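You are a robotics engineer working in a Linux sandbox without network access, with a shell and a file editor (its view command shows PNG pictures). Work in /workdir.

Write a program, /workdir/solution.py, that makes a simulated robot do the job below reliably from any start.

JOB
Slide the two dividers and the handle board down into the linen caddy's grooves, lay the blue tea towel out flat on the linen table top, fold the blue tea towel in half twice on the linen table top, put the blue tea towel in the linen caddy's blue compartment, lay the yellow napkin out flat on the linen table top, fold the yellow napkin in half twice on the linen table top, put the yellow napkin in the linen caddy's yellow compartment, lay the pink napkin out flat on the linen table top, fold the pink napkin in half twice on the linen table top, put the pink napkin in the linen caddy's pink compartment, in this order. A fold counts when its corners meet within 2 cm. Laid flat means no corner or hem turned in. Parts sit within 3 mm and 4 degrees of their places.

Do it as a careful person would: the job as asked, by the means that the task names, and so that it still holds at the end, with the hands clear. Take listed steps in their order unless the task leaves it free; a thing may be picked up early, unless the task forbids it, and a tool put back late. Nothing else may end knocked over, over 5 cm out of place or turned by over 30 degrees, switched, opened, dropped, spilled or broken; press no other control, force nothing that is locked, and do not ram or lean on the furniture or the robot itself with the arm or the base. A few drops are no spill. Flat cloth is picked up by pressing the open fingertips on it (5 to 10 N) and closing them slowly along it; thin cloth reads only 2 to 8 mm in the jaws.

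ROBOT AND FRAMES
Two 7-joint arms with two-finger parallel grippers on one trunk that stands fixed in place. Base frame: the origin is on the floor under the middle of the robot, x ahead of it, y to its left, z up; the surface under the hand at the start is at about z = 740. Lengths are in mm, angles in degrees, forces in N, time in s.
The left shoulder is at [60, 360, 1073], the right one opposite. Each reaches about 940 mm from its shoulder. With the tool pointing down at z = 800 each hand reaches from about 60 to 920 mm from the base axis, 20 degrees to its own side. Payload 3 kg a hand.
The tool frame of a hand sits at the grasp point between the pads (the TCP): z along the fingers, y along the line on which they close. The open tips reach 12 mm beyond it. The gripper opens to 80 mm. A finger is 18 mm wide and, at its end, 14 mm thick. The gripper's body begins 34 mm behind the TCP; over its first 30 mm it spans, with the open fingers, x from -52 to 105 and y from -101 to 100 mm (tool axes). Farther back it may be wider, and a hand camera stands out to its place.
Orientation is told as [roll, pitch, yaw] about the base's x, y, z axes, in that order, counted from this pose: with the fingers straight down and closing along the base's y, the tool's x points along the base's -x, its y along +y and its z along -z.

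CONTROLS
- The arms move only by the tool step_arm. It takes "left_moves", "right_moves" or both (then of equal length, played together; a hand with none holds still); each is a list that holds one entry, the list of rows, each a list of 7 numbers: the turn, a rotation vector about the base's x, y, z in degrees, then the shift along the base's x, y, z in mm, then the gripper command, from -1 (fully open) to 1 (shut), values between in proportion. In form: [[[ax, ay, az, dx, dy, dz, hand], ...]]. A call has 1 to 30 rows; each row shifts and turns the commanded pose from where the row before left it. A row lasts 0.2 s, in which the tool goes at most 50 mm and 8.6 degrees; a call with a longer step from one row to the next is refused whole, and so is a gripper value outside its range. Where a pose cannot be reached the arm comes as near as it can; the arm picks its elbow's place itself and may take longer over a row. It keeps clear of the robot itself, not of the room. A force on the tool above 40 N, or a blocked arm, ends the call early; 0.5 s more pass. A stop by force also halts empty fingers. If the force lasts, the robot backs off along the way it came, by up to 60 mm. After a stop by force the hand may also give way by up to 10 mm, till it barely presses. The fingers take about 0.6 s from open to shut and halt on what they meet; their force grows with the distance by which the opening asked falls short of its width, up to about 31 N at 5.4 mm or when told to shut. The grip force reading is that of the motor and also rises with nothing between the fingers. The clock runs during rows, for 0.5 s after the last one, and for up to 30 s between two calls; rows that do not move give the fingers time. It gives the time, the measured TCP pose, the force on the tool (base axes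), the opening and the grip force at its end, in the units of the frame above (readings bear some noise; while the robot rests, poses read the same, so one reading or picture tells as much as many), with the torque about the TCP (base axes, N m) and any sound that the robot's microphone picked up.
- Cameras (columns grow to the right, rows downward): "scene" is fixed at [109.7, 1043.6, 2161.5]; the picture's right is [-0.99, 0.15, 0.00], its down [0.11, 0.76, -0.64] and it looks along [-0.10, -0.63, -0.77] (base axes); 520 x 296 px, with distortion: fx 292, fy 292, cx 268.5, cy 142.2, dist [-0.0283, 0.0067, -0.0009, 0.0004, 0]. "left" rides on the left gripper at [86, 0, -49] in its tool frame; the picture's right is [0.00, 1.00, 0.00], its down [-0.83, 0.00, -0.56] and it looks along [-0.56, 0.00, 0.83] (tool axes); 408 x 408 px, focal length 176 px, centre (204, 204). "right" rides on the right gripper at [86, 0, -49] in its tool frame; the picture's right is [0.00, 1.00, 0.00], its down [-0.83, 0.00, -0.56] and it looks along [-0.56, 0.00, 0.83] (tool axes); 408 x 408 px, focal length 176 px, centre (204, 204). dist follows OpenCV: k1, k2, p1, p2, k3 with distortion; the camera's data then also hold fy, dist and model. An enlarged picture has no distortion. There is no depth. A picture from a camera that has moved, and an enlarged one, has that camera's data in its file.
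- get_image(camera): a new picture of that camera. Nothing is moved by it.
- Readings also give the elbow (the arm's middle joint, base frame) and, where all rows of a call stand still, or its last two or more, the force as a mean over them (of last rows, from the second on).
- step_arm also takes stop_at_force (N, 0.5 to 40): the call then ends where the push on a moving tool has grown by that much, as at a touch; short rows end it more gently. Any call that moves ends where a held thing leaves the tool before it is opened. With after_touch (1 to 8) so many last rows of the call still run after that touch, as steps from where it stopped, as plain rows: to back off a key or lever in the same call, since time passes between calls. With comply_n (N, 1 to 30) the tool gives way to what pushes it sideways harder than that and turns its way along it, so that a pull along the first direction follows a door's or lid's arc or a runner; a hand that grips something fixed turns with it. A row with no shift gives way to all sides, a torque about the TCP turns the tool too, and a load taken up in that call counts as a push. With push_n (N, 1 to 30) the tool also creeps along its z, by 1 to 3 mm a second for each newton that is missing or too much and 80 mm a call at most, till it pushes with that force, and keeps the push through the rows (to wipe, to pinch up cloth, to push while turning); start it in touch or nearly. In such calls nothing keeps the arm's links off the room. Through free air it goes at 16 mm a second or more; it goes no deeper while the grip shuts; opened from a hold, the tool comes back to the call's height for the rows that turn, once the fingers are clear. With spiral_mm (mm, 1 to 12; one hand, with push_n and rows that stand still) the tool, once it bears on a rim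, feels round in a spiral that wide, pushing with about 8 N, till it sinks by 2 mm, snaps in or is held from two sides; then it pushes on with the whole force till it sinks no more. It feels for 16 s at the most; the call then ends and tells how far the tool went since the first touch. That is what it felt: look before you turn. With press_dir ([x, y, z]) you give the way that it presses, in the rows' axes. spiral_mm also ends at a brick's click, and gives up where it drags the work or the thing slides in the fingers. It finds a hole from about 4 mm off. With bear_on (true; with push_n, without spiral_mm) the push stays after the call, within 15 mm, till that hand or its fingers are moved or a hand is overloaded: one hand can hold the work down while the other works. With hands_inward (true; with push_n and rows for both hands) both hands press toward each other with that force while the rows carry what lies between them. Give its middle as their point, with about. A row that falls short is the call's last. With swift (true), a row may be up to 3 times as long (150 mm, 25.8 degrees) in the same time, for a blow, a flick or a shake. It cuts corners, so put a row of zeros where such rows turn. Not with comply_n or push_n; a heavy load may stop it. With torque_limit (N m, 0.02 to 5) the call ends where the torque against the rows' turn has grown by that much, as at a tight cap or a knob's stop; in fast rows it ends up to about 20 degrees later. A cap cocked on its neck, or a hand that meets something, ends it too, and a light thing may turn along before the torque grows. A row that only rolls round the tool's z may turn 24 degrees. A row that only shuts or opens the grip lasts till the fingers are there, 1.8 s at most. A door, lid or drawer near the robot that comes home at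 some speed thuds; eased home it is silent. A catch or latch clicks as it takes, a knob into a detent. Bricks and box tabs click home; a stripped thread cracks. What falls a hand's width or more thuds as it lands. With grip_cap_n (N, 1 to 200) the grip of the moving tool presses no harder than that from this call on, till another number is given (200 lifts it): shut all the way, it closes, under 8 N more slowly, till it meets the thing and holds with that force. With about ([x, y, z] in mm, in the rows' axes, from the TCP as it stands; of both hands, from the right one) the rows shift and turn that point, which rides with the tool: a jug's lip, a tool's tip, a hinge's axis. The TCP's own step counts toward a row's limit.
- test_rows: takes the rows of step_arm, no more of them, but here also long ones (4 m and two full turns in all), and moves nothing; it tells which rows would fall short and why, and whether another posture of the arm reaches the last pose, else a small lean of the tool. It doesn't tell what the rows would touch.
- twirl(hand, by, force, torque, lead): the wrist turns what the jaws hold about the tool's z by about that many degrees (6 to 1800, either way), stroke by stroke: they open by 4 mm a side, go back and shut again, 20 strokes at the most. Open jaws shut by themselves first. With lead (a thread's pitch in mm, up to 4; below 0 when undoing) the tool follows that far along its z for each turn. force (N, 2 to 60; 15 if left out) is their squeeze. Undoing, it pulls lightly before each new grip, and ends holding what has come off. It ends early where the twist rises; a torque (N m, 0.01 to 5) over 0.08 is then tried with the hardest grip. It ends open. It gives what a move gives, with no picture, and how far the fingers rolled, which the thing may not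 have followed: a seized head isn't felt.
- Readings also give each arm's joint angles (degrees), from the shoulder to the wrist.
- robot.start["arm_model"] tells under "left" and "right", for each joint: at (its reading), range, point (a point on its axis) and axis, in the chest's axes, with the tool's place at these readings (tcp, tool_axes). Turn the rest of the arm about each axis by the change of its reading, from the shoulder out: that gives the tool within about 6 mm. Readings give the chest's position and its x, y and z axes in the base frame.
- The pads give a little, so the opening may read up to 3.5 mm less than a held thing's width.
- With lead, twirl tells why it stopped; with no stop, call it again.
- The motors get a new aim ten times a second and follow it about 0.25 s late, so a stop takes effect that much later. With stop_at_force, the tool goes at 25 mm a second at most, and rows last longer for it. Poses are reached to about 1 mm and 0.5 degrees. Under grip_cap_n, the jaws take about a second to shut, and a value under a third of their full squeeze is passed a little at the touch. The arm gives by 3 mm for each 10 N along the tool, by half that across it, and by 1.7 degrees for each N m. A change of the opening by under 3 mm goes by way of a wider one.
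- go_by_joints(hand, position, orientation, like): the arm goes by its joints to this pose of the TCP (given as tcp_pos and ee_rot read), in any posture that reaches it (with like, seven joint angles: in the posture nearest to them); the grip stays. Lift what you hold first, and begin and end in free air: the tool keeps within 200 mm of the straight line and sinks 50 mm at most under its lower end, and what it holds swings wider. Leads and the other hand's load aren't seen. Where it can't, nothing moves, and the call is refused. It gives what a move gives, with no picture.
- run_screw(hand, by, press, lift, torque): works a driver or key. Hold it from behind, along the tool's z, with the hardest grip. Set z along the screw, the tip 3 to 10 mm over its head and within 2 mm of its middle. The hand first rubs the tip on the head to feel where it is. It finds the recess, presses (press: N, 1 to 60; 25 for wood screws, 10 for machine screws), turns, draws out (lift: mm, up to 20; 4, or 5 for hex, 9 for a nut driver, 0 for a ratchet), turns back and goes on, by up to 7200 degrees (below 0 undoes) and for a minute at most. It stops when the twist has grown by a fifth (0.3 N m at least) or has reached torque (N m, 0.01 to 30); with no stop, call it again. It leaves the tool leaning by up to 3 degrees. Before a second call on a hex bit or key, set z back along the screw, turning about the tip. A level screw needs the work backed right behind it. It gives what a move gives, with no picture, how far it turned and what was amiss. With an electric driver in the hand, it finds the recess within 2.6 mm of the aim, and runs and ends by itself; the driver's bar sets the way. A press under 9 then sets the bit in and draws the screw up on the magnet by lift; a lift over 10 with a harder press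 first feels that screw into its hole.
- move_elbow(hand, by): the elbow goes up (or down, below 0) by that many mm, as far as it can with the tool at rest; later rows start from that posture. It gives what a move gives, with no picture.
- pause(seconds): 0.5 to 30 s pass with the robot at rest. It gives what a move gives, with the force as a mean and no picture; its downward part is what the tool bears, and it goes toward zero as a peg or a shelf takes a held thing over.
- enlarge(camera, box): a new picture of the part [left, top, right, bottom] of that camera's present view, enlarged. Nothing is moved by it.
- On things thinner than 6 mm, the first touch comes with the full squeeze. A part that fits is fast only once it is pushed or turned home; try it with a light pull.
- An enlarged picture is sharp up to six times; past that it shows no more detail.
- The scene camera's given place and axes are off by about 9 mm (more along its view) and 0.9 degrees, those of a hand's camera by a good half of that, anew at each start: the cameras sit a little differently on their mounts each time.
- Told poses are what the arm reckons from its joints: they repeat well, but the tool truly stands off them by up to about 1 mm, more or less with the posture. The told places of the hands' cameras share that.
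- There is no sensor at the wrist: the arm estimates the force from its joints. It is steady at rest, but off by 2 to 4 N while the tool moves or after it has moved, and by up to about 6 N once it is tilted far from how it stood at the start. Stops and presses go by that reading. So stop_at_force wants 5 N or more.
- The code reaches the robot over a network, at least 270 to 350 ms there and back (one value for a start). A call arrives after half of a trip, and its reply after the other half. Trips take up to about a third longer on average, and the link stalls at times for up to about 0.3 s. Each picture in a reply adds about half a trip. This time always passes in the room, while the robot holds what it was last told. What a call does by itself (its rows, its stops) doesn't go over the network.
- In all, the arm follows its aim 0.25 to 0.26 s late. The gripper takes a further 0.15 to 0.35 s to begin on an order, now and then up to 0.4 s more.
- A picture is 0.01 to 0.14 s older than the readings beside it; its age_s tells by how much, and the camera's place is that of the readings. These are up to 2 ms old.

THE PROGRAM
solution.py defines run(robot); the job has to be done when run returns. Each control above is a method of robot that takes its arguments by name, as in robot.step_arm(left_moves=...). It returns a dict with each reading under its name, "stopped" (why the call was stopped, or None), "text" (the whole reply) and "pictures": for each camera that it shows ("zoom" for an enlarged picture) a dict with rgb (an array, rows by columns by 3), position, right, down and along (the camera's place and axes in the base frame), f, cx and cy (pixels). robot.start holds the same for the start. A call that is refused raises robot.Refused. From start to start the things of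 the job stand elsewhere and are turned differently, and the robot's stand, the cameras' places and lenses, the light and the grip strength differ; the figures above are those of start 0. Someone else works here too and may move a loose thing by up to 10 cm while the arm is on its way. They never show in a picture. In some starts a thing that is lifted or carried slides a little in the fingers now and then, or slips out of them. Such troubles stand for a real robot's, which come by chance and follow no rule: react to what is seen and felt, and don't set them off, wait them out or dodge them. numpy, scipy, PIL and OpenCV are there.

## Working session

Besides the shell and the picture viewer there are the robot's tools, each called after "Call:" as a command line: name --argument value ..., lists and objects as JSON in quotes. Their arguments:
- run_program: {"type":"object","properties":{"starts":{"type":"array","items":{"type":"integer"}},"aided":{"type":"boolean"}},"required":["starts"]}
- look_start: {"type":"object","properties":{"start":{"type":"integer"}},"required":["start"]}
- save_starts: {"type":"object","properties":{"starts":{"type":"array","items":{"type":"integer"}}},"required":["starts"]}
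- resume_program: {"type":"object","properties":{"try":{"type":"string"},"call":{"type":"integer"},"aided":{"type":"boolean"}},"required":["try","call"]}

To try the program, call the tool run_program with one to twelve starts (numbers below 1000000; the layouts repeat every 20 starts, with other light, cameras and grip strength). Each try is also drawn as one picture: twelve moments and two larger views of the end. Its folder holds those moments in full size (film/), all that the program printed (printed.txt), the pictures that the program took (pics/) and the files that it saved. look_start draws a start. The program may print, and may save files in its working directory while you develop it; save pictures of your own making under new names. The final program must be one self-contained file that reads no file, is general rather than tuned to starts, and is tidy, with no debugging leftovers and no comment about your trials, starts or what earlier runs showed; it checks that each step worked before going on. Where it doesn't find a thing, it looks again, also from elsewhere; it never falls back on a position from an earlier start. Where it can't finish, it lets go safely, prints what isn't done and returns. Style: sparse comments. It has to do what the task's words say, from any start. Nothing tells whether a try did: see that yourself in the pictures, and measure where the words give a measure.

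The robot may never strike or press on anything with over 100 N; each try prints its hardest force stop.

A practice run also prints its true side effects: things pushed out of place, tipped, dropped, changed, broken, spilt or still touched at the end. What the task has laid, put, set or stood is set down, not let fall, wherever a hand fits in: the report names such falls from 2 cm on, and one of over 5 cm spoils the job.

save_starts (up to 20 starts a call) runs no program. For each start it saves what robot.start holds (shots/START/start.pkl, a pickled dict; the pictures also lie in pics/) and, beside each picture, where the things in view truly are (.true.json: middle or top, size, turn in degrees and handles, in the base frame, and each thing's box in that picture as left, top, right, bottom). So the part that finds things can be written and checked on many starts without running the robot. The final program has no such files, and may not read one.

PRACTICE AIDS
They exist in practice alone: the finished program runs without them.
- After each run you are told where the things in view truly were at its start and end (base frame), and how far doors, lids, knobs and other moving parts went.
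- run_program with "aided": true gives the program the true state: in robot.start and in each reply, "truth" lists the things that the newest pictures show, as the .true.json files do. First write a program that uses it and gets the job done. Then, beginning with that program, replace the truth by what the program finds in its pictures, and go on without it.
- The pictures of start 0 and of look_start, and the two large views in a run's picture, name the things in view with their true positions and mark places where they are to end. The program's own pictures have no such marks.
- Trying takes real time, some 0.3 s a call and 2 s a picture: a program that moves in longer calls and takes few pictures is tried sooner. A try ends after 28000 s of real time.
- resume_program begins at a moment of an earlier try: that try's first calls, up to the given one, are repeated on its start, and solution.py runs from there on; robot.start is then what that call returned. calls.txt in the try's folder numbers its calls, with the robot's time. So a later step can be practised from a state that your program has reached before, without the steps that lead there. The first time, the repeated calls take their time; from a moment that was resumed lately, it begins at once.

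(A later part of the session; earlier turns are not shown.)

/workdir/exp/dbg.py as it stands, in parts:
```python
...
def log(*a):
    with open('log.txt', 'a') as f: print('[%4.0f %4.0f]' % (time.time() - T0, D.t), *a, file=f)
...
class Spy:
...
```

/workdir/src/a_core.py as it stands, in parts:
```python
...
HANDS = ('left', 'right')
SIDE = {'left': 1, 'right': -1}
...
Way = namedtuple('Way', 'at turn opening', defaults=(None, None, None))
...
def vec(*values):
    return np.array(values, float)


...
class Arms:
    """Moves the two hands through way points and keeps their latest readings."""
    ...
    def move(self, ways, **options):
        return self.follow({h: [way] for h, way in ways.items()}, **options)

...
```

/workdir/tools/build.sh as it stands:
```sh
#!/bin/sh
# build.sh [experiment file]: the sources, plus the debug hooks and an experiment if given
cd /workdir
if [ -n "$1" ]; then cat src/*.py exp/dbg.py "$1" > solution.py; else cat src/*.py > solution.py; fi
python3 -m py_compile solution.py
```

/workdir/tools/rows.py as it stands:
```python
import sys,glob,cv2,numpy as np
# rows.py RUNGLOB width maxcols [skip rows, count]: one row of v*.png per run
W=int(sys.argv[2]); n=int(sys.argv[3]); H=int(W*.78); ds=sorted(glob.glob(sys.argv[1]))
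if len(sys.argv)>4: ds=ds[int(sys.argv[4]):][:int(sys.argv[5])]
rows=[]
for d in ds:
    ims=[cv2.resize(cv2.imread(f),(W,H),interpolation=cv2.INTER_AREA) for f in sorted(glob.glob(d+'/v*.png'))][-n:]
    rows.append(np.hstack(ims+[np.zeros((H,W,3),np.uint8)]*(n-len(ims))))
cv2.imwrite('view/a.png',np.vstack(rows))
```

Call:
run_program --starts '[40,41,42,43,44,45,46,47,48,49,50,51]' --aided true

```text
start 40: the program ran to its end; ended at 134 s after 53 calls; force stops 1, the hardest at 40 N; side effects: none; picture: runs/014_start40/film.png
truly, at the start (base frame, mm): caddy handle board middle [809.0, -18.0, 780.0], turned -91.0 degrees; white divider middle [733.0, -17.0, 765.0], turned -91.0 degrees; white divider middle [771.0, -17.0, 765.0], turned -91.0 degrees; blue tea towel middle [599.0, 7.0, 757.0], its own corners [[565.0, 61.0, 741.0], [482.0, -31.0, 741.0], [678.0, -35.0, 741.0], [622.0, 133.0, 741.0]], 40% lying open; linen table top top [724.0, -11.0, 740.0], turned -90.0 degrees; linen caddy's blue compartment top [676.0, -395.0, 748.0], turned -90.0 degrees; yellow napkin middle [493.0, 292.0, 757.0], its own corners [[410.0, 374.0, 744.0], [403.0, 260.0, 741.0], [506.0, 206.0, 741.0], [608.0, 329.0, 744.0]], 34% lying open; linen caddy's yellow compartment top [510.0, -395.0, 748.0], turned -90.0 degrees; pink napkin middle [718.0, 392.0, 756.0], its own corners [[726.0, 502.0, 741.0], [744.0, 440.0, 741.0], [769.0, 369.0, 751.0], [646.0, 418.0, 741.0]], 29% lying open; linen caddy's pink compartment top [842.0, -395.0, 748.0], turned -90.0 degrees; linen caddy middle [676.0, -395.0, 779.0], turned -90.0 degrees; slotted holder middle [771.0, -17.0, 748.0], turned -91.0 degrees
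truly, at the end (base frame, mm): caddy handle board middle [810.0, -17.0, 780.0], turned -90.0 degrees; white divider middle [737.0, -19.0, 765.0], turned -90.0 degrees; white divider middle [772.0, -17.0, 765.0], turned -90.0 degrees; blue tea towel middle [665.0, -59.0, 750.0], its own corners [[668.0, 121.0, 741.0], [561.0, -81.0, 742.0], [709.0, -239.0, 741.0], [570.0, 31.0, 744.0]], 38% lying open; linen table top top [724.0, -11.0, 740.0], turned -90.0 degrees; linen caddy's blue compartment top [676.0, -395.0, 748.0], turned -90.0 degrees; yellow napkin middle [493.0, 292.0, 757.0], its own corners [[410.0, 374.0, 744.0], [403.0, 260.0, 741.0], [506.0, 206.0, 741.0], [608.0, 329.0, 744.0]], 34% lying open; linen caddy's yellow compartment top [510.0, -395.0, 748.0], turned -90.0 degrees; pink napkin middle [718.0, 392.0, 756.0], its own corners [[726.0, 502.0, 741.0], [744.0, 440.0, 741.0], [769.0, 369.0, 751.0], [646.0, 418.0, 741.0]], 29% lying open; linen caddy's pink compartment top [842.0, -395.0, 748.0], turned -90.0 degrees; slotted holder middle [773.0, -17.0, 748.0], turned -90.0 degrees

start 41: the program ran to its end; ended at 188 s after 66 calls; force stops 0; side effects: none; picture: runs/014_start41/film.png
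truly, at the start (base frame, mm): caddy handle board middle [721.0, -40.0, 780.0], turned -78.0 degrees; white divider middle [646.0, -56.0, 765.0], turned -78.0 degrees; white divider middle [684.0, -48.0, 765.0], turned -78.0 degrees; blue tea towel middle [499.0, 57.0, 756.0], its own corners [[465.0, 111.0, 741.0], [382.0, 19.0, 741.0], [577.0, 15.0, 741.0], [522.0, 183.0, 741.0]], 40% lying open; linen table top top [624.0, 39.0, 740.0], turned -90.0 degrees; linen caddy's blue compartment top [576.0, -345.0, 748.0], turned -90.0 degrees; yellow napkin middle [414.0, 425.0, 755.0], its own corners [[342.0, 514.0, 741.0], [320.0, 363.0, 741.0], [446.0, 358.0, 744.0], [522.0, 471.0, 743.0]], 36% lying open; linen caddy's yellow compartment top [410.0, -345.0, 748.0], turned -90.0 degrees; pink napkin middle [687.0, 335.0, 755.0], its own corners [[675.0, 449.0, 741.0], [702.0, 384.0, 741.0], [739.0, 240.0, 741.0], [637.0, 362.0, 741.0]], 31% lying open; linen caddy's pink compartment top [742.0, -345.0, 748.0], turned -90.0 degrees; slotted holder middle [684.0, -48.0, 748.0], turned -78.0 degrees; linen caddy middle [576.0, -345.0, 779.0], turned -90.0 degrees
truly, at the end (base frame, mm): caddy handle board middle [721.0, -40.0, 780.0], turned -78.0 degrees; white divider middle [646.0, -56.0, 765.0], turned -78.0 degrees; white divider middle [684.0, -48.0, 765.0], turned -78.0 degrees; blue tea towel middle [438.0, -419.0, 787.0], its own corners [[456.0, -432.0, 759.0], [463.0, -434.0, 749.0], [548.0, -390.0, 757.0], [458.0, -400.0, 756.0]], 17% lying open; linen table top top [624.0, 39.0, 740.0], turned -90.0 degrees; linen caddy's blue compartment top [576.0, -345.0, 748.0], turned -90.0 degrees; yellow napkin middle [449.0, 161.0, 747.0], its own corners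 [[447.0, 46.0, 748.0], [386.0, 226.0, 741.0], [409.0, 123.0, 760.0], [472.0, 52.0, 742.0]], 33% lying open; linen caddy's yellow compartment top [410.0, -345.0, 748.0], turned -90.0 degrees; pink napkin middle [687.0, 335.0, 755.0], its own corners [[675.0, 449.0, 741.0], [702.0, 384.0, 741.0], [739.0, 240.0, 741.0], [637.0, 362.0, 741.0]], 31% lying open; linen caddy's pink compartment top [742.0, -345.0, 748.0], turned -90.0 degrees; linen caddy middle [576.0, -345.0, 779.0], turned -90.0 degrees; slotted holder middle [684.0, -48.0, 748.0], turned -78.0 degrees

start 42: the program crashed; ended at 47 s after 17 calls; force stops 1, the hardest at 40 N; side effects: none; picture: runs/014_start42/film.png
truly, at the start (base frame, mm): caddy handle board middle [761.0, -163.0, 780.0], turned -87.0 degrees; white divider middle [685.0, -167.0, 765.0], turned -87.0 degrees; white divider middle [723.0, -165.0, 765.0], turned -87.0 degrees; blue tea towel middle [550.0, -43.0, 756.0], its own corners [[515.0, 11.0, 741.0], [432.0, -81.0, 741.0], [628.0, -85.0, 741.0], [572.0, 83.0, 741.0]], 40% lying open; linen table top top [674.0, -61.0, 740.0], turned -90.0 degrees; linen caddy's blue compartment top [626.0, -445.0, 748.0], turned -90.0 degrees; yellow napkin middle [472.0, 366.0, 758.0], its own corners [[394.0, 448.0, 756.0], [367.0, 343.0, 741.0], [467.0, 282.0, 742.0], [596.0, 399.0, 744.0]], 34% lying open; linen caddy's yellow compartment top [460.0, -445.0, 748.0], turned -90.0 degrees; pink napkin middle [706.0, 339.0, 756.0], its own corners [[730.0, 448.0, 741.0], [712.0, 367.0, 742.0], [751.0, 246.0, 742.0], [647.0, 366.0, 741.0]], 29% lying open; linen caddy's pink compartment top [792.0, -445.0, 748.0], turned -90.0 degrees; slotted holder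 middle [723.0, -165.0, 748.0], turned -87.0 degrees; linen caddy middle [626.0, -445.0, 779.0], turned -90.0 degrees
truly, at the end (base frame, mm): caddy handle board middle [761.0, -163.0, 780.0], turned -87.0 degrees; white divider middle [685.0, -167.0, 765.0], turned -87.0 degrees; white divider middle [723.0, -165.0, 765.0], turned -87.0 degrees; blue tea towel middle [505.0, -427.0, 778.0], its own corners [[484.0, -473.0, 749.0], [553.0, -456.0, 749.0], [620.0, -430.0, 749.0], [557.0, -403.0, 749.0]], 23% lying open; linen table top top [674.0, -61.0, 740.0], turned -90.0 degrees; linen caddy's blue compartment top [626.0, -445.0, 748.0], turned -90.0 degrees; yellow napkin middle [472.0, 366.0, 758.0], its own corners [[394.0, 448.0, 756.0], [367.0, 343.0, 741.0], [467.0, 282.0, 742.0], [596.0, 399.0, 744.0]], 34% lying open; linen caddy's yellow compartment top [460.0, -445.0, 748.0], turned -90.0 degrees; pink napkin middle [718.0, 329.0, 753.0], its own corners [[730.0, 440.0, 741.0], [719.0, 359.0, 742.0], [776.0, 240.0, 741.0], [648.0, 357.0, 741.0]], 31% lying open; linen caddy's pink compartment top [792.0, -445.0, 748.0], turned -90.0 degrees; slotted holder middle [723.0, -165.0, 748.0], turned -87.0 degrees; caddy leaflet middle [927.0, -22.0, 873.0], turned -90.0 degrees
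Traceback (most recent call last):
  File "solution.py", line 472, in run
    plan, sh = s.look(); ch = s.choose(sh, tail)
                              ~~~~~~~~^^^^^^^^^^
  File "solution.py", line 407, in choose
    top = (sh.points @ tail).max() if tail is not None else 0
           ^^^^^^^^^
AttributeError: 'NoneType' object has no attribute 'points'

start 43: the program ran to its end; ended at 152 s after 61 calls; force stops 1, the hardest at 40 N; side effects: none; picture: runs/014_start43/film.png
truly, at the start (base frame, mm): caddy handle board middle [770.0, -61.0, 780.0], turned -94.0 degrees; white divider middle [694.0, -56.0, 765.0], turned -94.0 degrees; white divider middle [732.0, -58.0, 765.0], turned -94.0 degrees; blue tea towel middle [550.0, 7.0, 756.0], its own corners [[515.0, 61.0, 741.0], [432.0, -31.0, 741.0], [628.0, -35.0, 741.0], [572.0, 133.0, 741.0]], 41% lying open; linen table top top [674.0, -11.0, 740.0], turned -90.0 degrees; linen caddy's blue compartment top [626.0, -395.0, 748.0], turned -90.0 degrees; yellow napkin middle [450.0, 342.0, 759.0], its own corners [[358.0, 393.0, 742.0], [382.0, 285.0, 741.0], [484.0, 239.0, 741.0], [574.0, 393.0, 742.0]], 36% lying open; linen caddy's yellow compartment top [460.0, -395.0, 748.0], turned -90.0 degrees; pink napkin middle [726.0, 360.0, 756.0], its own corners [[712.0, 459.0, 741.0], [735.0, 400.0, 741.0], [736.0, 332.0, 780.0], [658.0, 409.0, 741.0]], 30% lying open; linen caddy's pink compartment top [792.0, -395.0, 748.0], turned -90.0 degrees; slotted holder middle [732.0, -58.0, 748.0], turned -94.0 degrees; linen caddy middle [626.0, -395.0, 779.0], turned -90.0 degrees
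truly, at the end (base frame, mm): caddy handle board middle [771.0, -61.0, 780.0], turned -94.0 degrees; white divider middle [695.0, -56.0, 765.0], turned -94.0 degrees; white divider middle [733.0, -59.0, 765.0], turned -94.0 degrees; blue tea towel middle [548.0, -73.0, 741.0], its own corners [[668.0, 127.0, 753.0], [672.0, -255.0, 758.0], [426.0, -265.0, 741.0], [415.0, 114.0, 741.0]], 98% lying open; linen table top top [674.0, -11.0, 740.0], turned -90.0 degrees; linen caddy's blue compartment top [626.0, -395.0, 748.0], turned -90.0 degrees; yellow napkin middle [450.0, 342.0, 759.0], its own corners [[358.0, 393.0, 742.0], [382.0, 285.0, 741.0], [484.0, 239.0, 741.0], [574.0, 393.0, 742.0]], 36% lying open; linen caddy's yellow compartment top [460.0, -395.0, 748.0], turned -90.0 degrees; pink napkin middle [726.0, 360.0, 756.0], its own corners [[712.0, 459.0, 741.0], [735.0, 400.0, 741.0], [736.0, 332.0, 780.0], [658.0, 409.0, 741.0]], 30% lying open; linen caddy's pink compartment top [792.0, -395.0, 748.0], turned -90.0 degrees; slotted holder middle [734.0, -59.0, 748.0], turned -94.0 degrees

start 44: the program ran to its end; ended at 179 s after 75 calls; force stops 0; side effects: none; picture: runs/014_start44/film.png
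truly, at the start (base frame, mm): caddy handle board middle [771.0, -183.0, 780.0], turned -86.0 degrees; white divider middle [695.0, -188.0, 765.0], turned -86.0 degrees; white divider middle [733.0, -186.0, 765.0], turned -86.0 degrees; blue tea towel middle [550.0, -93.0, 756.0], its own corners [[515.0, -39.0, 741.0], [432.0, -131.0, 741.0], [628.0, -135.0, 741.0], [572.0, 33.0, 741.0]], 41% lying open; linen table top top [674.0, -111.0, 740.0], turned -90.0 degrees; linen caddy's blue compartment top [626.0, -495.0, 748.0], turned -90.0 degrees; yellow napkin middle [477.0, 221.0, 757.0], its own corners [[418.0, 308.0, 741.0], [379.0, 180.0, 741.0], [504.0, 148.0, 741.0], [598.0, 246.0, 741.0]], 31% lying open; linen caddy's yellow compartment top [460.0, -495.0, 748.0], turned -90.0 degrees; pink napkin middle [741.0, 259.0, 757.0], its own corners [[762.0, 385.0, 769.0], [744.0, 314.0, 741.0], [786.0, 149.0, 741.0], [654.0, 245.0, 741.0]], 32% lying open; linen caddy's pink compartment top [792.0, -495.0, 748.0], turned -90.0 degrees; linen caddy middle [626.0, -495.0, 779.0], turned -90.0 degrees; slotted holder middle [733.0, -186.0, 748.0], turned -86.0 degrees; caddy leaflet middle [919.0, -52.0, 873.0], turned -91.0 degrees
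truly, at the end (base frame, mm): caddy handle board middle [771.0, -183.0, 780.0], turned -86.0 degrees; white divider middle [695.0, -188.0, 765.0], turned -86.0 degrees; white divider middle [733.0, -186.0, 765.0], turned -86.0 degrees; blue tea towel middle [614.0, -516.0, 779.0], its own corners [[584.0, -457.0, 749.0], [573.0, -491.0, 749.0], [615.0, -499.0, 758.0], [690.0, -506.0, 750.0]], 19% lying open; linen table top top [674.0, -111.0, 740.0], turned -90.0 degrees; yellow napkin middle [466.0, -72.0, 741.0], its own corners [[341.0, 57.0, 742.0], [594.0, 49.0, 741.0], [588.0, -202.0, 741.0], [337.0, -192.0, 741.0]], 100% lying open; linen caddy's yellow compartment top [460.0, -495.0, 748.0], turned -90.0 degrees; pink napkin middle [741.0, 259.0, 757.0], its own corners [[762.0, 385.0, 769.0], [744.0, 314.0, 741.0], [786.0, 149.0, 741.0], [654.0, 245.0, 741.0]], 32% lying open

start 45: the program ran to its end; ended at 134 s after 53 calls; force stops 3, the hardest at 40 N; side effects: none; picture: runs/014_start45/film.png
truly, at the start (base frame, mm): caddy handle board middle [824.0, -4.0, 780.0], turned -82.0 degrees; white divider middle [749.0, -14.0, 765.0], turned -82.0 degrees; white divider middle [786.0, -9.0, 765.0], turned -82.0 degrees; blue tea towel middle [600.0, 107.0, 756.0], its own corners [[565.0, 161.0, 741.0], [482.0, 69.0, 741.0], [678.0, 65.0, 741.0], [622.0, 233.0, 741.0]], 41% lying open; linen table top top [724.0, 89.0, 740.0], turned -90.0 degrees; linen caddy's blue compartment top [676.0, -295.0, 748.0], turned -90.0 degrees; yellow napkin middle [511.0, 472.0, 757.0], its own corners [[441.0, 556.0, 744.0], [425.0, 431.0, 741.0], [553.0, 402.0, 741.0], [628.0, 495.0, 741.0]], 29% lying open; linen caddy's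 yellow compartment top [510.0, -295.0, 748.0], turned -90.0 degrees; pink napkin middle [764.0, 453.0, 756.0], its own corners [[762.0, 580.0, 741.0], [782.0, 491.0, 741.0], [805.0, 321.0, 741.0], [705.0, 458.0, 744.0]], 39% lying open; linen caddy's pink compartment top [842.0, -295.0, 748.0], turned -90.0 degrees; linen caddy middle [676.0, -295.0, 779.0], turned -90.0 degrees; slotted holder middle [786.0, -9.0, 748.0], turned -82.0 degrees
truly, at the end (base frame, mm): caddy handle board middle [824.0, -4.0, 780.0], turned -82.0 degrees; white divider middle [751.0, -14.0, 765.0], turned -82.0 degrees; white divider middle [786.0, -9.0, 765.0], turned -82.0 degrees; blue tea towel middle [672.0, -298.0, 783.0], its own corners [[657.0, -286.0, 749.0], [608.0, -327.0, 749.0], [676.0, -299.0, 749.0], [720.0, -309.0, 750.0]], 14% lying open; linen table top top [724.0, 89.0, 740.0], turned -90.0 degrees; yellow napkin middle [511.0, 472.0, 757.0], its own corners [[441.0, 556.0, 744.0], [425.0, 431.0, 741.0], [553.0, 402.0, 741.0], [628.0, 495.0, 741.0]], 29% lying open; linen caddy's yellow compartment top [512.0, -295.0, 748.0], turned -90.0 degrees; pink napkin middle [657.0, 2.0, 748.0], its own corners [[628.0, 28.0, 741.0], [700.0, -158.0, 762.0], [530.0, 4.0, 741.0], [647.0, 136.0, 744.0]], 49% lying open; linen caddy's pink compartment top [844.0, -296.0, 748.0], turned -90.0 degrees; slotted holder middle [786.0, -9.0, 748.0], turned -82.0 degrees; linen caddy middle [678.0, -296.0, 779.0], turned -90.0 degrees

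start 46: the program ran to its end; ended at 128 s after 51 calls; force stops 0; side effects: none; picture: runs/014_start46/film.png
truly, at the start (base frame, mm): caddy handle board middle [770.0, -196.0, 780.0], turned -98.0 degrees; white divider middle [695.0, -185.0, 765.0], turned -98.0 degrees; white divider middle [732.0, -190.0, 765.0], turned -98.0 degrees; blue tea towel middle [550.0, -94.0, 756.0], its own corners [[515.0, -39.0, 741.0], [432.0, -131.0, 741.0], [628.0, -136.0, 741.0], [572.0, 33.0, 741.0]], 41% lying open; linen table top top [674.0, -111.0, 740.0], turned -90.0 degrees; linen caddy's blue compartment top [626.0, -495.0, 748.0], turned -90.0 degrees; yellow napkin middle [457.0, 201.0, 758.0], its own corners [[363.0, 270.0, 763.0], [369.0, 144.0, 741.0], [491.0, 135.0, 744.0], [544.0, 285.0, 742.0]], 34% lying open; linen caddy's yellow compartment top [460.0, -495.0, 748.0], turned -90.0 degrees; pink napkin middle [725.0, 250.0, 757.0], its own corners [[764.0, 358.0, 743.0], [742.0, 293.0, 741.0], [707.0, 106.0, 741.0], [652.0, 273.0, 741.0]], 33% lying open; linen caddy's pink compartment top [792.0, -495.0, 748.0], turned -90.0 degrees; linen caddy middle [626.0, -495.0, 779.0], turned -90.0 degrees; slotted holder middle [732.0, -190.0, 748.0], turned -98.0 degrees
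truly, at the end (base frame, mm): caddy handle board middle [769.0, -195.0, 780.0], turned -98.0 degrees; white divider middle [694.0, -184.0, 765.0], turned -98.0 degrees; white divider middle [732.0, -190.0, 765.0], turned -98.0 degrees; blue tea towel middle [474.0, -182.0, 738.0], its own corners [[306.0, -317.0, 707.0], [643.0, -273.0, 763.0], [659.0, -42.0, 752.0], [314.0, -65.0, 690.0]], 90% lying open; linen table top top [674.0, -111.0, 740.0], turned -90.0 degrees; linen caddy's blue compartment top [626.0, -495.0, 748.0], turned -90.0 degrees; yellow napkin middle [457.0, 201.0, 758.0], its own corners [[363.0, 270.0, 763.0], [369.0, 144.0, 741.0], [491.0, 135.0, 744.0], [544.0, 285.0, 742.0]], 34% lying open; linen caddy's yellow compartment top [460.0, -495.0, 748.0], turned -90.0 degrees; pink napkin middle [725.0, 250.0, 757.0], its own corners [[764.0, 358.0, 743.0], [742.0, 293.0, 741.0], [707.0, 106.0, 741.0], [652.0, 273.0, 741.0]], 33% lying open; linen caddy's pink compartment top [792.0, -495.0, 748.0], turned -90.0 degrees; slotted holder middle [732.0, -190.0, 748.0], turned -98.0 degrees

start 47: the program ran to its end; ended at 204 s after 82 calls; force stops 0; side effects: none; picture: runs/014_start47/film.png
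truly, at the start (base frame, mm): caddy handle board middle [811.0, -50.0, 780.0], turned -85.0 degrees; white divider middle [736.0, -57.0, 765.0], turned -85.0 degrees; white divider middle [773.0, -53.0, 765.0], turned -85.0 degrees; blue tea towel middle [599.0, 57.0, 756.0], its own corners [[565.0, 111.0, 741.0], [482.0, 19.0, 741.0], [678.0, 15.0, 741.0], [622.0, 183.0, 741.0]], 40% lying open; linen table top top [724.0, 39.0, 740.0], turned -90.0 degrees; linen caddy's blue compartment top [676.0, -345.0, 748.0], turned -90.0 degrees; yellow napkin middle [516.0, 427.0, 759.0], its own corners [[450.0, 518.0, 753.0], [411.0, 409.0, 741.0], [511.0, 349.0, 741.0], [641.0, 468.0, 750.0]], 36% lying open; linen caddy's yellow compartment top [510.0, -345.0, 748.0], turned -90.0 degrees; pink napkin middle [745.0, 423.0, 757.0], its own corners [[734.0, 524.0, 741.0], [755.0, 470.0, 741.0], [785.0, 394.0, 751.0], [671.0, 443.0, 741.0]], 30% lying open; linen caddy's pink compartment top [842.0, -345.0, 748.0], turned -90.0 degrees; linen caddy middle [676.0, -345.0, 779.0], turned -90.0 degrees; slotted holder middle [773.0, -53.0, 748.0], turned -85.0 degrees
truly, at the end (base frame, mm): caddy handle board middle [811.0, -50.0, 780.0], turned -85.0 degrees; white divider middle [736.0, -57.0, 765.0], turned -85.0 degrees; white divider middle [773.0, -53.0, 765.0], turned -85.0 degrees; blue tea towel middle [434.0, -467.0, 776.0], its own corners [[361.0, -517.0, 725.0], [442.0, -514.0, 679.0], [497.0, -459.0, 750.0], [491.0, -441.0, 767.0]], 18% lying open; linen table top top [724.0, 39.0, 740.0], turned -90.0 degrees; linen caddy's blue compartment top [676.0, -345.0, 748.0], turned -90.0 degrees; yellow napkin middle [496.0, 8.0, 743.0], its own corners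 [[621.0, 135.0, 747.0], [376.0, 124.0, 743.0], [378.0, -113.0, 741.0], [604.0, -98.0, 759.0]], 94% lying open; linen caddy's yellow compartment top [510.0, -345.0, 748.0], turned -90.0 degrees; pink napkin middle [745.0, 423.0, 757.0], its own corners [[734.0, 524.0, 741.0], [755.0, 470.0, 741.0], [785.0, 394.0, 751.0], [671.0, 443.0, 741.0]], 30% lying open; linen caddy's pink compartment top [842.0, -345.0, 748.0], turned -90.0 degrees; slotted holder middle [773.0, -53.0, 748.0], turned -85.0 degrees; linen caddy middle [676.0, -345.0, 779.0], turned -90.0 degrees

start 48: the program ran to its end; ended at 152 s after 61 calls; force stops 0; side effects: none; picture: runs/014_start48/film.png
truly, at the start (base frame, mm): caddy handle board middle [787.0, -100.0, 780.0], turned -89.0 degrees; white divider middle [711.0, -101.0, 765.0], turned -89.0 degrees; white divider middle [749.0, -100.0, 765.0], turned -89.0 degrees; blue tea towel middle [550.0, 7.0, 756.0], its own corners [[515.0, 61.0, 741.0], [432.0, -31.0, 741.0], [628.0, -35.0, 741.0], [572.0, 133.0, 741.0]], 41% lying open; linen table top top [674.0, -11.0, 740.0], turned -90.0 degrees; linen caddy's blue compartment top [626.0, -395.0, 748.0], turned -90.0 degrees; yellow napkin middle [453.0, 332.0, 758.0], its own corners [[382.0, 415.0, 743.0], [359.0, 297.0, 741.0], [455.0, 259.0, 744.0], [570.0, 369.0, 745.0]], 34% lying open; linen caddy's yellow compartment top [460.0, -395.0, 748.0], turned -90.0 degrees; pink napkin middle [717.0, 392.0, 757.0], its own corners [[744.0, 501.0, 749.0], [724.0, 430.0, 741.0], [716.0, 244.0, 741.0], [649.0, 431.0, 741.0]], 36% lying open; linen caddy's pink compartment top [792.0, -395.0, 748.0], turned -90.0 degrees; slotted holder middle [749.0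, -100.0, 748.0], turned -89.0 degrees; linen caddy middle [626.0, -395.0, 779.0], turned -90.0 degrees
truly, at the end (base frame, mm): caddy handle board middle [787.0, -100.0, 780.0], turned -89.0 degrees; white divider middle [711.0, -101.0, 765.0], turned -89.0 degrees; white divider middle [749.0, -100.0, 765.0], turned -89.0 degrees; blue tea towel middle [614.0, -418.0, 778.0], its own corners [[561.0, -374.0, 749.0], [589.0, -401.0, 749.0], [627.0, -424.0, 749.0], [693.0, -414.0, 751.0]], 20% lying open; linen table top top [674.0, -11.0, 740.0], turned -90.0 degrees; linen caddy's blue compartment top [626.0, -395.0, 748.0], turned -90.0 degrees; yellow napkin middle [453.0, 331.0, 757.0], its own corners [[382.0, 414.0, 744.0], [359.0, 297.0, 741.0], [455.0, 260.0, 744.0], [570.0, 369.0, 745.0]], 34% lying open; linen caddy's yellow compartment top [460.0, -395.0, 748.0], turned -90.0 degrees; pink napkin middle [528.0, 8.0, 742.0], its own corners [[645.0, 131.0, 741.0], [408.0, 126.0, 741.0], [411.0, -121.0, 743.0], [646.0, -109.0, 741.0]], 93% lying open; linen caddy's pink compartment top [792.0, -395.0, 748.0], turned -90.0 degrees; linen caddy middle [626.0, -395.0, 779.0], turned -90.0 degrees; slotted holder middle [749.0, -100.0, 748.0], turned -89.0 degrees

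start 49: the program ran to its end; ended at 64 s after 23 calls; force stops 0; side effects: none; picture: runs/014_start49/film.png
truly, at the start (base frame, mm): caddy handle board middle [671.0, 31.0, 780.0], turned -88.0 degrees; white divider middle [595.0, 29.0, 765.0], turned -88.0 degrees; white divider middle [633.0, 30.0, 765.0], turned -88.0 degrees; blue tea towel middle [450.0, 156.0, 756.0], its own corners [[415.0, 211.0, 741.0], [332.0, 119.0, 741.0], [528.0, 114.0, 741.0], [472.0, 283.0, 741.0]], 41% lying open; linen table top top [574.0, 139.0, 740.0], turned -90.0 degrees; linen caddy's blue compartment top [526.0, -245.0, 748.0], turned -90.0 degrees; yellow napkin middle [358.0, 530.0, 757.0], its own corners [[260.0, 586.0, 741.0], [297.0, 460.0, 741.0], [402.0, 467.0, 741.0], [465.0, 592.0, 746.0]], 32% lying open; linen caddy's yellow compartment top [360.0, -245.0, 748.0], turned -90.0 degrees; pink napkin middle [623.0, 498.0, 756.0], its own corners [[675.0, 605.0, 753.0], [643.0, 554.0, 741.0], [635.0, 372.0, 741.0], [568.0, 532.0, 741.0]], 29% lying open; linen caddy's pink compartment top [692.0, -245.0, 748.0], turned -90.0 degrees; linen caddy middle [526.0, -245.0, 779.0], turned -90.0 degrees
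truly, at the end (base frame, mm): caddy handle board middle [671.0, 31.0, 780.0], turned -88.0 degrees; white divider middle [595.0, 29.0, 765.0], turned -88.0 degrees; white divider middle [633.0, 30.0, 765.0], turned -88.0 degrees; blue tea towel middle [450.0, 62.0, 743.0], its own corners [[372.0, 279.0, 744.0], [306.0, -106.0, 742.0], [520.0, -30.0, 741.0], [478.0, 194.0, 741.0]], 82% lying open; linen table top top [574.0, 139.0, 740.0], turned -90.0 degrees; linen caddy's blue compartment top [526.0, -245.0, 748.0], turned -90.0 degrees; yellow napkin middle [358.0, 530.0, 757.0], its own corners [[260.0, 586.0, 741.0], [297.0, 460.0, 741.0], [402.0, 467.0, 741.0], [465.0, 592.0, 746.0]], 32% lying open; linen caddy's yellow compartment top [360.0, -245.0, 748.0], turned -90.0 degrees; pink napkin middle [623.0, 498.0, 756.0], its own corners [[675.0, 605.0, 753.0], [643.0, 554.0, 741.0], [635.0, 372.0, 741.0], [568.0, 532.0, 741.0]], 29% lying open; linen caddy's pink compartment top [692.0, -245.0, 748.0], turned -90.0 degrees; linen caddy middle [526.0, -245.0, 779.0], turned -90.0 degrees; slotted holder middle [633.0, 30.0, 748.0], turned -88.0 degrees

start 50: the program ran to its end; ended at 157 s after 60 calls; force stops 1, the hardest at 40 N; side effects: none; picture: runs/014_start50/film.png
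truly, at the start (base frame, mm): caddy handle board middle [865.0, -122.0, 780.0], turned -88.0 degrees; white divider middle [789.0, -124.0, 765.0], turned -88.0 degrees; white divider middle [827.0, -123.0, 765.0], turned -88.0 degrees; blue tea towel middle [650.0, 7.0, 756.0], its own corners [[615.0, 61.0, 741.0], [532.0, -31.0, 741.0], [728.0, -35.0, 741.0], [672.0, 133.0, 741.0]], 41% lying open; linen table top top [774.0, -11.0, 740.0], turned -90.0 degrees; linen caddy's blue compartment top [726.0, -395.0, 748.0], turned -90.0 degrees; yellow napkin middle [543.0, 402.0, 755.0], its own corners [[449.0, 478.0, 742.0], [440.0, 372.0, 741.0], [555.0, 316.0, 741.0], [667.0, 415.0, 746.0]], 36% lying open; linen caddy's yellow compartment top [560.0, -395.0, 748.0], turned -90.0 degrees; pink napkin middle [783.0, 343.0, 756.0], its own corners [[772.0, 457.0, 742.0], [792.0, 372.0, 741.0], [817.0, 223.0, 741.0], [707.0, 372.0, 741.0]], 36% lying open; linen caddy's pink compartment top [892.0, -395.0, 748.0], turned -90.0 degrees; linen caddy middle [726.0, -395.0, 779.0], turned -90.0 degrees; slotted holder middle [827.0, -123.0, 748.0], turned -88.0 degrees
truly, at the end (base frame, mm): caddy handle board middle [865.0, -122.0, 780.0], turned -88.0 degrees; white divider middle [789.0, -124.0, 765.0], turned -88.0 degrees; white divider middle [827.0, -123.0, 765.0], turned -88.0 degrees; blue tea towel middle [724.0, -409.0, 781.0], its own corners [[699.0, -415.0, 759.0], [698.0, -413.0, 757.0], [707.0, -410.0, 749.0], [756.0, -422.0, 749.0]], 16% lying open; linen table top top [774.0, -11.0, 740.0], turned -90.0 degrees; yellow napkin middle [639.0, 2.0, 743.0], its own corners [[736.0, 137.0, 759.0], [507.0, 103.0, 745.0], [532.0, -139.0, 744.0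], [753.0, -87.0, 761.0]], 92% lying open; linen caddy's yellow compartment top [560.0, -395.0, 748.0], turned -90.0 degrees; pink napkin middle [783.0, 343.0, 756.0], its own corners [[772.0, 457.0, 742.0], [792.0, 372.0, 741.0], [817.0, 223.0, 741.0], [707.0, 372.0, 741.0]], 36% lying open; linen caddy's pink compartment top [892.0, -395.0, 748.0], turned -90.0 degrees; slotted holder middle [827.0, -123.0, 748.0], turned -88.0 degrees

start 51: the program crashed; ended at 43 s after 16 calls; force stops 0; side effects: none; picture: runs/014_start51/film.png
truly, at the start (base frame, mm): caddy handle board middle [824.0, -167.0, 780.0], turned -83.0 degrees; white divider middle [748.0, -177.0, 765.0], turned -83.0 degrees; white divider middle [786.0, -172.0, 765.0], turned -83.0 degrees; blue tea towel middle [600.0, -43.0, 756.0], its own corners [[565.0, 11.0, 741.0], [482.0, -81.0, 741.0], [678.0, -85.0, 741.0], [622.0, 83.0, 741.0]], 41% lying open; linen table top top [724.0, -61.0, 740.0], turned -90.0 degrees; linen caddy's blue compartment top [676.0, -445.0, 748.0], turned -90.0 degrees; yellow napkin middle [510.0, 347.0, 758.0], its own corners [[436.0, 432.0, 747.0], [405.0, 340.0, 741.0], [504.0, 261.0, 741.0], [630.0, 394.0, 745.0]], 38% lying open; linen caddy's yellow compartment top [510.0, -445.0, 748.0], turned -90.0 degrees; pink napkin middle [790.0, 322.0, 755.0], its own corners [[774.0, 421.0, 741.0], [797.0, 353.0, 741.0], [842.0, 283.0, 746.0], [744.0, 318.0, 741.0]], 27% lying open; linen caddy's pink compartment top [842.0, -445.0, 748.0], turned -90.0 degrees; linen caddy middle [676.0, -445.0, 779.0], turned -90.0 degrees; slotted holder middle [786.0, -172.0, 748.0], turned -83.0 degrees
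truly, at the end (base frame, mm): caddy handle board middle [824.0, -167.0, 780.0], turned -83.0 degrees; white divider middle [748.0, -177.0, 765.0], turned -83.0 degrees; white divider middle [786.0, -172.0, 765.0], turned -83.0 degrees; blue tea towel middle [575.0, -429.0, 778.0], its own corners [[572.0, -467.0, 749.0], [566.0, -505.0, 749.0], [668.0, -431.0, 749.0], [597.0, -429.0, 749.0]], 26% lying open; linen table top top [724.0, -61.0, 740.0], turned -90.0 degrees; linen caddy's blue compartment top [676.0, -445.0, 748.0], turned -90.0 degrees; yellow napkin middle [510.0, 347.0, 758.0], its own corners [[436.0, 432.0, 747.0], [405.0, 340.0, 741.0], [504.0, 261.0, 741.0], [630.0, 394.0, 745.0]], 38% lying open; linen caddy's yellow compartment top [510.0, -445.0, 748.0], turned -90.0 degrees; pink napkin middle [790.0, 324.0, 754.0], its own corners [[776.0, 427.0, 741.0], [797.0, 354.0, 741.0], [842.0, 285.0, 751.0], [740.0, 317.0, 741.0]], 28% lying open; linen caddy's pink compartment top [842.0, -445.0, 748.0], turned -90.0 degrees
Traceback (most recent call last):
  File "solution.py", line 472, in run
    plan, sh = s.look(); ch = s.choose(sh, tail)
                              ~~~~~~~~^^^^^^^^^^
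  File "solution.py", line 407, in choose
    top = (sh.points @ tail).max() if tail is not None else 0
           ^^^^^^^^^
AttributeError: 'NoneType' object has no attribute 'points'
```

```bash
cd /workdir
for s in 40 41 43 44 45 46; do echo == $s; cut -c13-150 runs/014_start$s/log.txt | grep -v "^look\|^down" | sed 's/pinch True/p/; s/stopped in row//; s/the commanded.*//' | cut -c1-120; done; python3 tools/rows.py 'runs/014*' 205 6 0 8
```

```text
== 40
layout 0 blue tea towel var 0
STOP  11 (right hand): the force on the tool passed its limit at 40 N (the readings are from after the stop); 
p w1=[8.4, 11.5] dt=9.3 [(0.0, 16.6), (4.3, 5.6)]
p w1=[8.4, 9.6] dt=9.6 [(7.8, 3.8), (2.5, 8.4)]
stretch 190 -> 266  5 (left hand): the force on the tool changed by as much [4.7, 2.5]
STOP  6 (right hand): the held thing left the tool; 
p w1=[7.8, 7.4] dt=5.0 [(2.5, 15.8), (3.7, 19.7)]
stretch 217 -> 285  4 (left hand): the force on the tool changed by as much [2.5, 3.4]
p w1=[8.1, 8.4] dt=5.5 [(2.5, 15.2), (3.4, 15.3)]
stretch 265 -> 389  7 (left hand): the force on the tool changed by as much [2.5, 3.4]
== 41
layout 1 yellow napkin var 0
p w1=[7.8] dt=5.5 [(2.7, 34.1)]
REACH left  (row 14: the arm would meet the other arm; short by 38.0 mm and 3.0 degrees) [463.8, 135.7, 1040.8]
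p w1=[8.9] dt=9.6 [(8.4, 16.0)]
p w1=[7.0, 7.8] dt=10.0 [(0.0, 16.1), (2.2, 29.4)]
p w1=[6.8, 7.6] dt=8.6 [(0.0, 19.5), (2.4, 32.7)]
p w1=[6.8, 10.3] dt=14.2 [(0.0, 21.0), (2.4, 8.8)]
p w1=[8.1, 7.3] dt=15.0 [(0.0, 6.8), (2.2, 32.7)]
== 43
layout 3 blue tea towel var 1
STOP  11 (right hand): the force on the tool passed its limit at 40 N (the readings are from after the stop); 
p w1=[8.4, 11.5] dt=8.5 [(3.1, 22.7), (4.2, 9.0)]
stretch 187 -> 322  7 (right hand): the force on the tool changed by as muc [3.1, 4.2]
p w1=[8.1, 7.3] dt=4.5 [(2.5, 18.5), (2.5, 22.8)]
stretch 161 -> 191  2 (right hand): the force on the tool changed by as muc [2.5, 2.5]
p w1=[8.4, 7.3] dt=9.7 [(3.6, 7.7), (2.5, 22.1)]
stretch 195 -> 323  7 (right hand): the force on the tool changed by as muc [3.6, 2.5]
p w1=[12.3, 8.1] dt=6.1 [(10.1, 28.8), (2.8, 19.6)]
stretch 331 -> 364  3 (right hand): the force on the tool changed by as muc [9.5, 2.5]
== 44
layout 4 yellow napkin var 1
p w1=[6.9] dt=6.3 [(2.5, 39.3)]
REACH left  (row 14: the arm would meet the other arm; short by 18.0 mm and 1.0 degrees) [498.3, -89.8, 1097.1]
STOP  5 (left hand): the held thing left the tool; 
p w1=[8.1, 7.2] dt=4.1 [(2.1, 43.8), (1.7, 44.2)]
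stretch 136 -> 164  2 (left hand): the force on the tool changed by as much [2.0, 1.7]
p w1=[8.1, 7.8] dt=4.5 [(2.9, 31.9), (2.3, 30.7)]
stretch 147 -> 174  2 (right hand): the force on the tool changed by as muc [2.9, 2.3]
p w1=[8.2, 8.1] dt=5.1 [(2.1, 24.9), (1.8, 25.0)]
stretch 170 -> 210  3 (right hand): the force on the tool changed by as muc [2.1, 1.8]
final 247
p w1=[7.5, 6.5] dt=6.5 [(2.0, 31.4), (2.0, 39.9)]
stretch 214 -> 228  2 (right hand): the force on the tool changed by as muc [2.0, 2.0]
REACH right (row 1: joint 4 at its end (1 is at the shoulder); short by 6.0 mm and 0.0 degrees) [283.4, -182.4, 798.0]
hangs [[312,53,646],[480,49,741],[474,-202,741],[317,-192,645]] o=0.64 top=747
END 1 [[341,57,742],[594,49,741],[588,-202,741],[337,-192,741]] o=1.0 top=746 [253, 251, 251, 249] area 64499
== 45
layout 5 pink napkin var 1
p w1=[7.3] dt=5.3 [(1.8, 27.1)]
REACH left  (row 12: the arm would meet the other arm; short by 12.0 mm and 1.0 degrees) [648.5, 114.3, 1014.5]
p w1=[7.3] dt=5.6 [(2.3, 26.7)]
p w1=[9.1, 7.3] dt=9.0 [(4.4, 21.6), (1.8, 25.8)]
stretch 182 -> 270  5 (left hand): the force on the tool changed by as much [2.3, 1.8]
STOP  13 (right hand): the force on the tool passed its limit at 40 N (the readings are from after the stop); 
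STOP  13 (right hand): the force on the tool passed its limit at 40 N (the readings are from after the stop); 
STOP  13 (right hand): the force on the tool passed its limit at 40 N (the readings are from after the stop); 
== 46
layout 6 blue tea towel var 2
STOP  6 (left hand): the held thing left the tool; 
p w1=[8.1, 11.1] dt=9.0 [(3.9, 16.3), (4.8, 6.1)]
stretch 187 -> 371  9 (right hand): the held thing left the tool; the comma [3.9, 0.0]
REACH left  (row 7: the arm would meet the other arm; short by 14.0 mm and 1.0 degrees) [498.0, 71.6, 871.6]
REACH left  (row 7: the arm would meet the other arm; short by 17.0 mm and 1.0 degrees) [494.4, 70.7, 872.8]
p w1=[8.7, 7.8] dt=8.9 [(7.8, 5.5), (2.7, 17.0)]
stretch 119 -> 203  5 (left hand): the force on the tool changed by as much [4.2, 2.7]
p w1=[12.6, 7.5] dt=6.1 [(11.4, 21.4), (2.7, 15.9)]
stretch 162 -> 222  4 (right hand): the force on the tool changed by as muc [2.7, 2.7]
```

View /workdir/view/a.png

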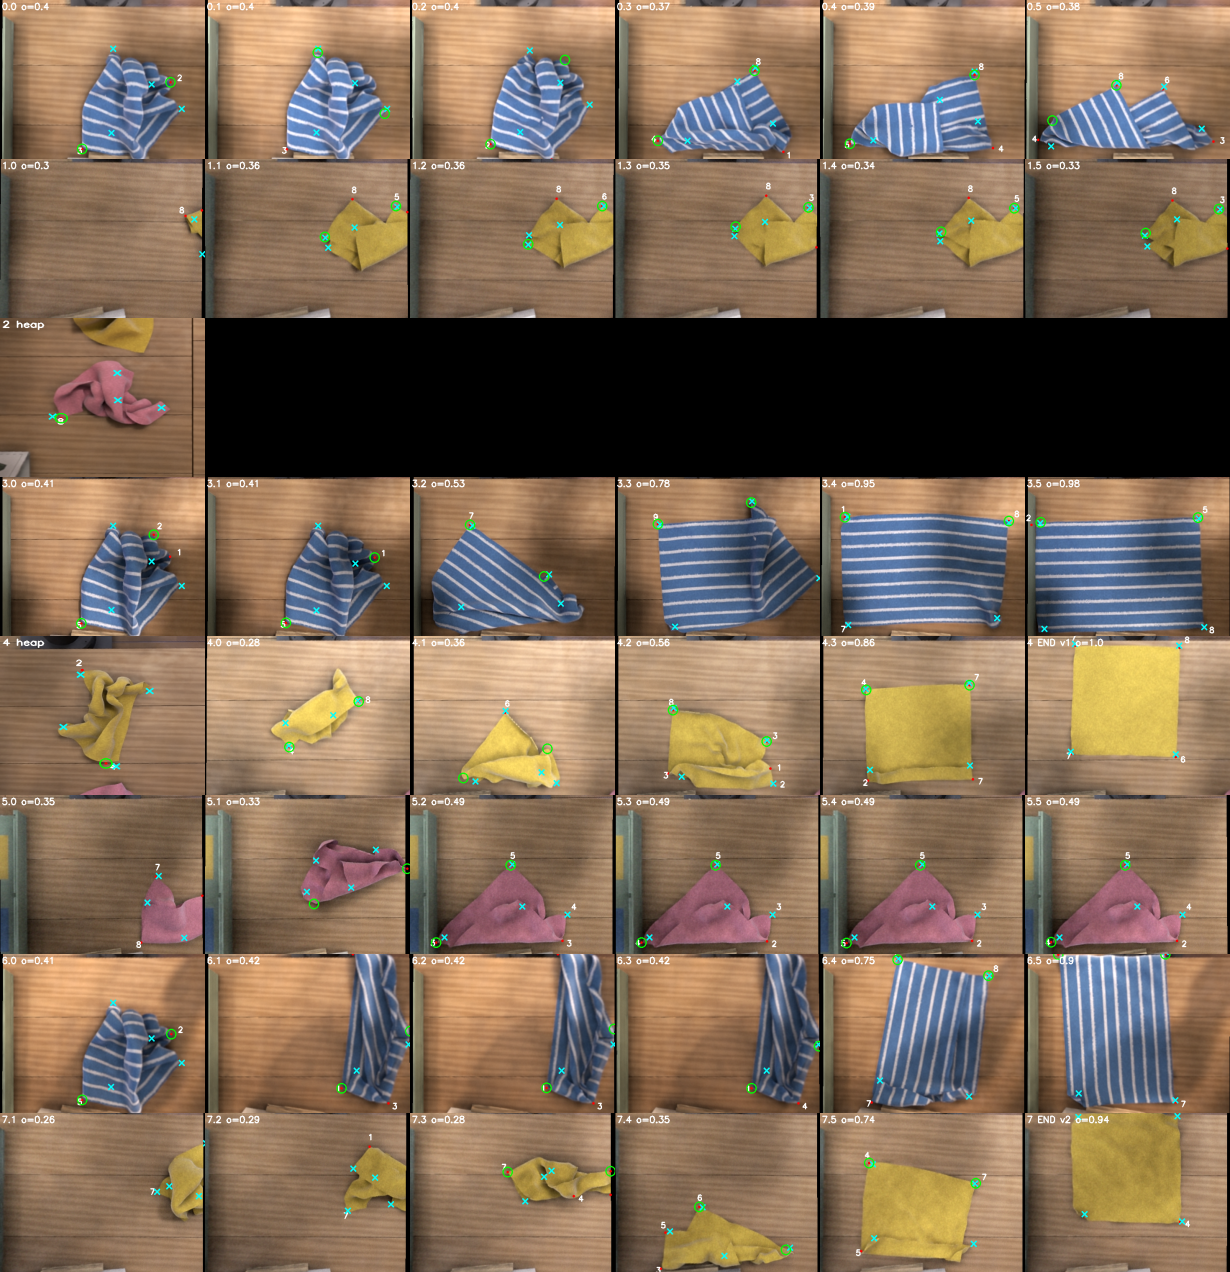

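```bash
cd /workdir
cat > exp/t1.py <<'E'
def run(robot):
    robot = Spy(robot); a = Arms(robot)
    def t(ways):
        rows, _ = a.rows(ways, 1e9, 1)
        r = robot.test_rows(**{h + '_moves': [rows[h]] for h in rows}); log(list(r), r['text'][:420])
    a.move({h: Way((400, 200 * SIDE[h], 950), vec(0, 0, -90 * SIDE[h])) for h in HANDS})
    t({'left': [Way((400, 100, 800))], 'right': [Way((400, -100, 800))]})
    t({'left': [Way((400, 30, 800))], 'right': [Way((400, -30, 800))]})
    t({'left': [Way((214, 100, 900)), Way((214, 100, 775))], 'right': [Way((214, -100, 900)), Way((214, -100, 775))]})
    t({'left': [Way((195, 250, 1050), vec(-25, 0, -90)), Way((195, 250, 880))], 'right': [Way((195, -90, 1050), vec(25, 0, 90)), Way((195, -90, 880))]})
E
tools/build.sh exp/t1.py
```

```text
(no output)
```

Call:
run_program --starts '[49]' --aided true

```text
start 49: the program ran to its end; ended at 5 s after 5 calls; force stops 0; side effects: none; picture: runs/015_start49/film.png
truly, at the start (base frame, mm): caddy handle board middle [671.0, 31.0, 780.0], turned -88.0 degrees; white divider middle [595.0, 29.0, 765.0], turned -88.0 degrees; white divider middle [633.0, 30.0, 765.0], turned -88.0 degrees; blue tea towel middle [450.0, 156.0, 756.0], its own corners [[415.0, 211.0, 741.0], [332.0, 119.0, 741.0], [528.0, 114.0, 741.0], [472.0, 283.0, 741.0]], 41% lying open; linen table top top [574.0, 139.0, 740.0], turned -90.0 degrees; linen caddy's blue compartment top [526.0, -245.0, 748.0], turned -90.0 degrees; yellow napkin middle [358.0, 530.0, 757.0], its own corners [[260.0, 586.0, 741.0], [297.0, 460.0, 741.0], [402.0, 467.0, 741.0], [465.0, 592.0, 746.0]], 32% lying open; linen caddy's yellow compartment top [360.0, -245.0, 748.0], turned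 -90.0 degrees; pink napkin middle [623.0, 498.0, 756.0], its own corners [[675.0, 605.0, 753.0], [643.0, 554.0, 741.0], [635.0, 372.0, 741.0], [568.0, 532.0, 741.0]], 29% lying open; linen caddy's pink compartment top [692.0, -245.0, 748.0], turned -90.0 degrees; linen caddy middle [526.0, -245.0, 779.0], turned -90.0 degrees
truly, at the end (base frame, mm): caddy handle board middle [671.0, 31.0, 780.0], turned -88.0 degrees; white divider middle [595.0, 29.0, 765.0], turned -88.0 degrees; white divider middle [633.0, 30.0, 765.0], turned -88.0 degrees; blue tea towel middle [450.0, 156.0, 756.0], its own corners [[415.0, 211.0, 741.0], [332.0, 119.0, 741.0], [528.0, 114.0, 741.0], [472.0, 283.0, 741.0]], 41% lying open; linen table top top [574.0, 139.0, 740.0], turned -90.0 degrees; linen caddy's blue compartment top [526.0, -245.0, 748.0], turned -90.0 degrees; yellow napkin middle [358.0, 530.0, 757.0], its own corners [[260.0, 586.0, 741.0], [297.0, 460.0, 741.0], [402.0, 467.0, 741.0], [465.0, 592.0, 746.0]], 32% lying open; linen caddy's yellow compartment top [360.0, -245.0, 748.0], turned -90.0 degrees; pink napkin middle [623.0, 498.0, 756.0], its own corners [[675.0, 605.0, 753.0], [643.0, 554.0, 741.0], [635.0, 372.0, 741.0], [568.0, 532.0, 741.0]], 29% lying open; linen caddy middle [526.0, -245.0, 779.0], turned -90.0 degrees; slotted holder middle [633.0, 30.0, 748.0], turned -88.0 degrees; caddy leaflet middle [818.0, 200.0, 873.0], turned -90.0 degrees
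```

```bash
cd /workdir && cat runs/015_start49/log.txt
```

```text
[   2    3] ['stopped', 'text', 'every row is in reach', 'truth', 'pictures'] every row is in reach
[   3    3] ['stopped', 'text', 'left hand would fall short', 'right hand would fall short', 'truth', 'pictures'] left hand would fall short: row 1 (row 1: the arm would meet the other arm; short by 13.0 mm and 0.0 degrees; another posture of the arm reaches the last pose)
right hand would fall short: row 1 (row 1: the arm would meet the other arm; short by 13.0 mm and 0.0 degrees; another posture of the arm reaches the last pose)
[   3    3] ['stopped', 'text', 'every row is in reach', 'truth', 'pictures'] every row is in reach
[   4    3] ['stopped', 'text', 'every row is in reach', 'truth', 'pictures'] every row is in reach
```

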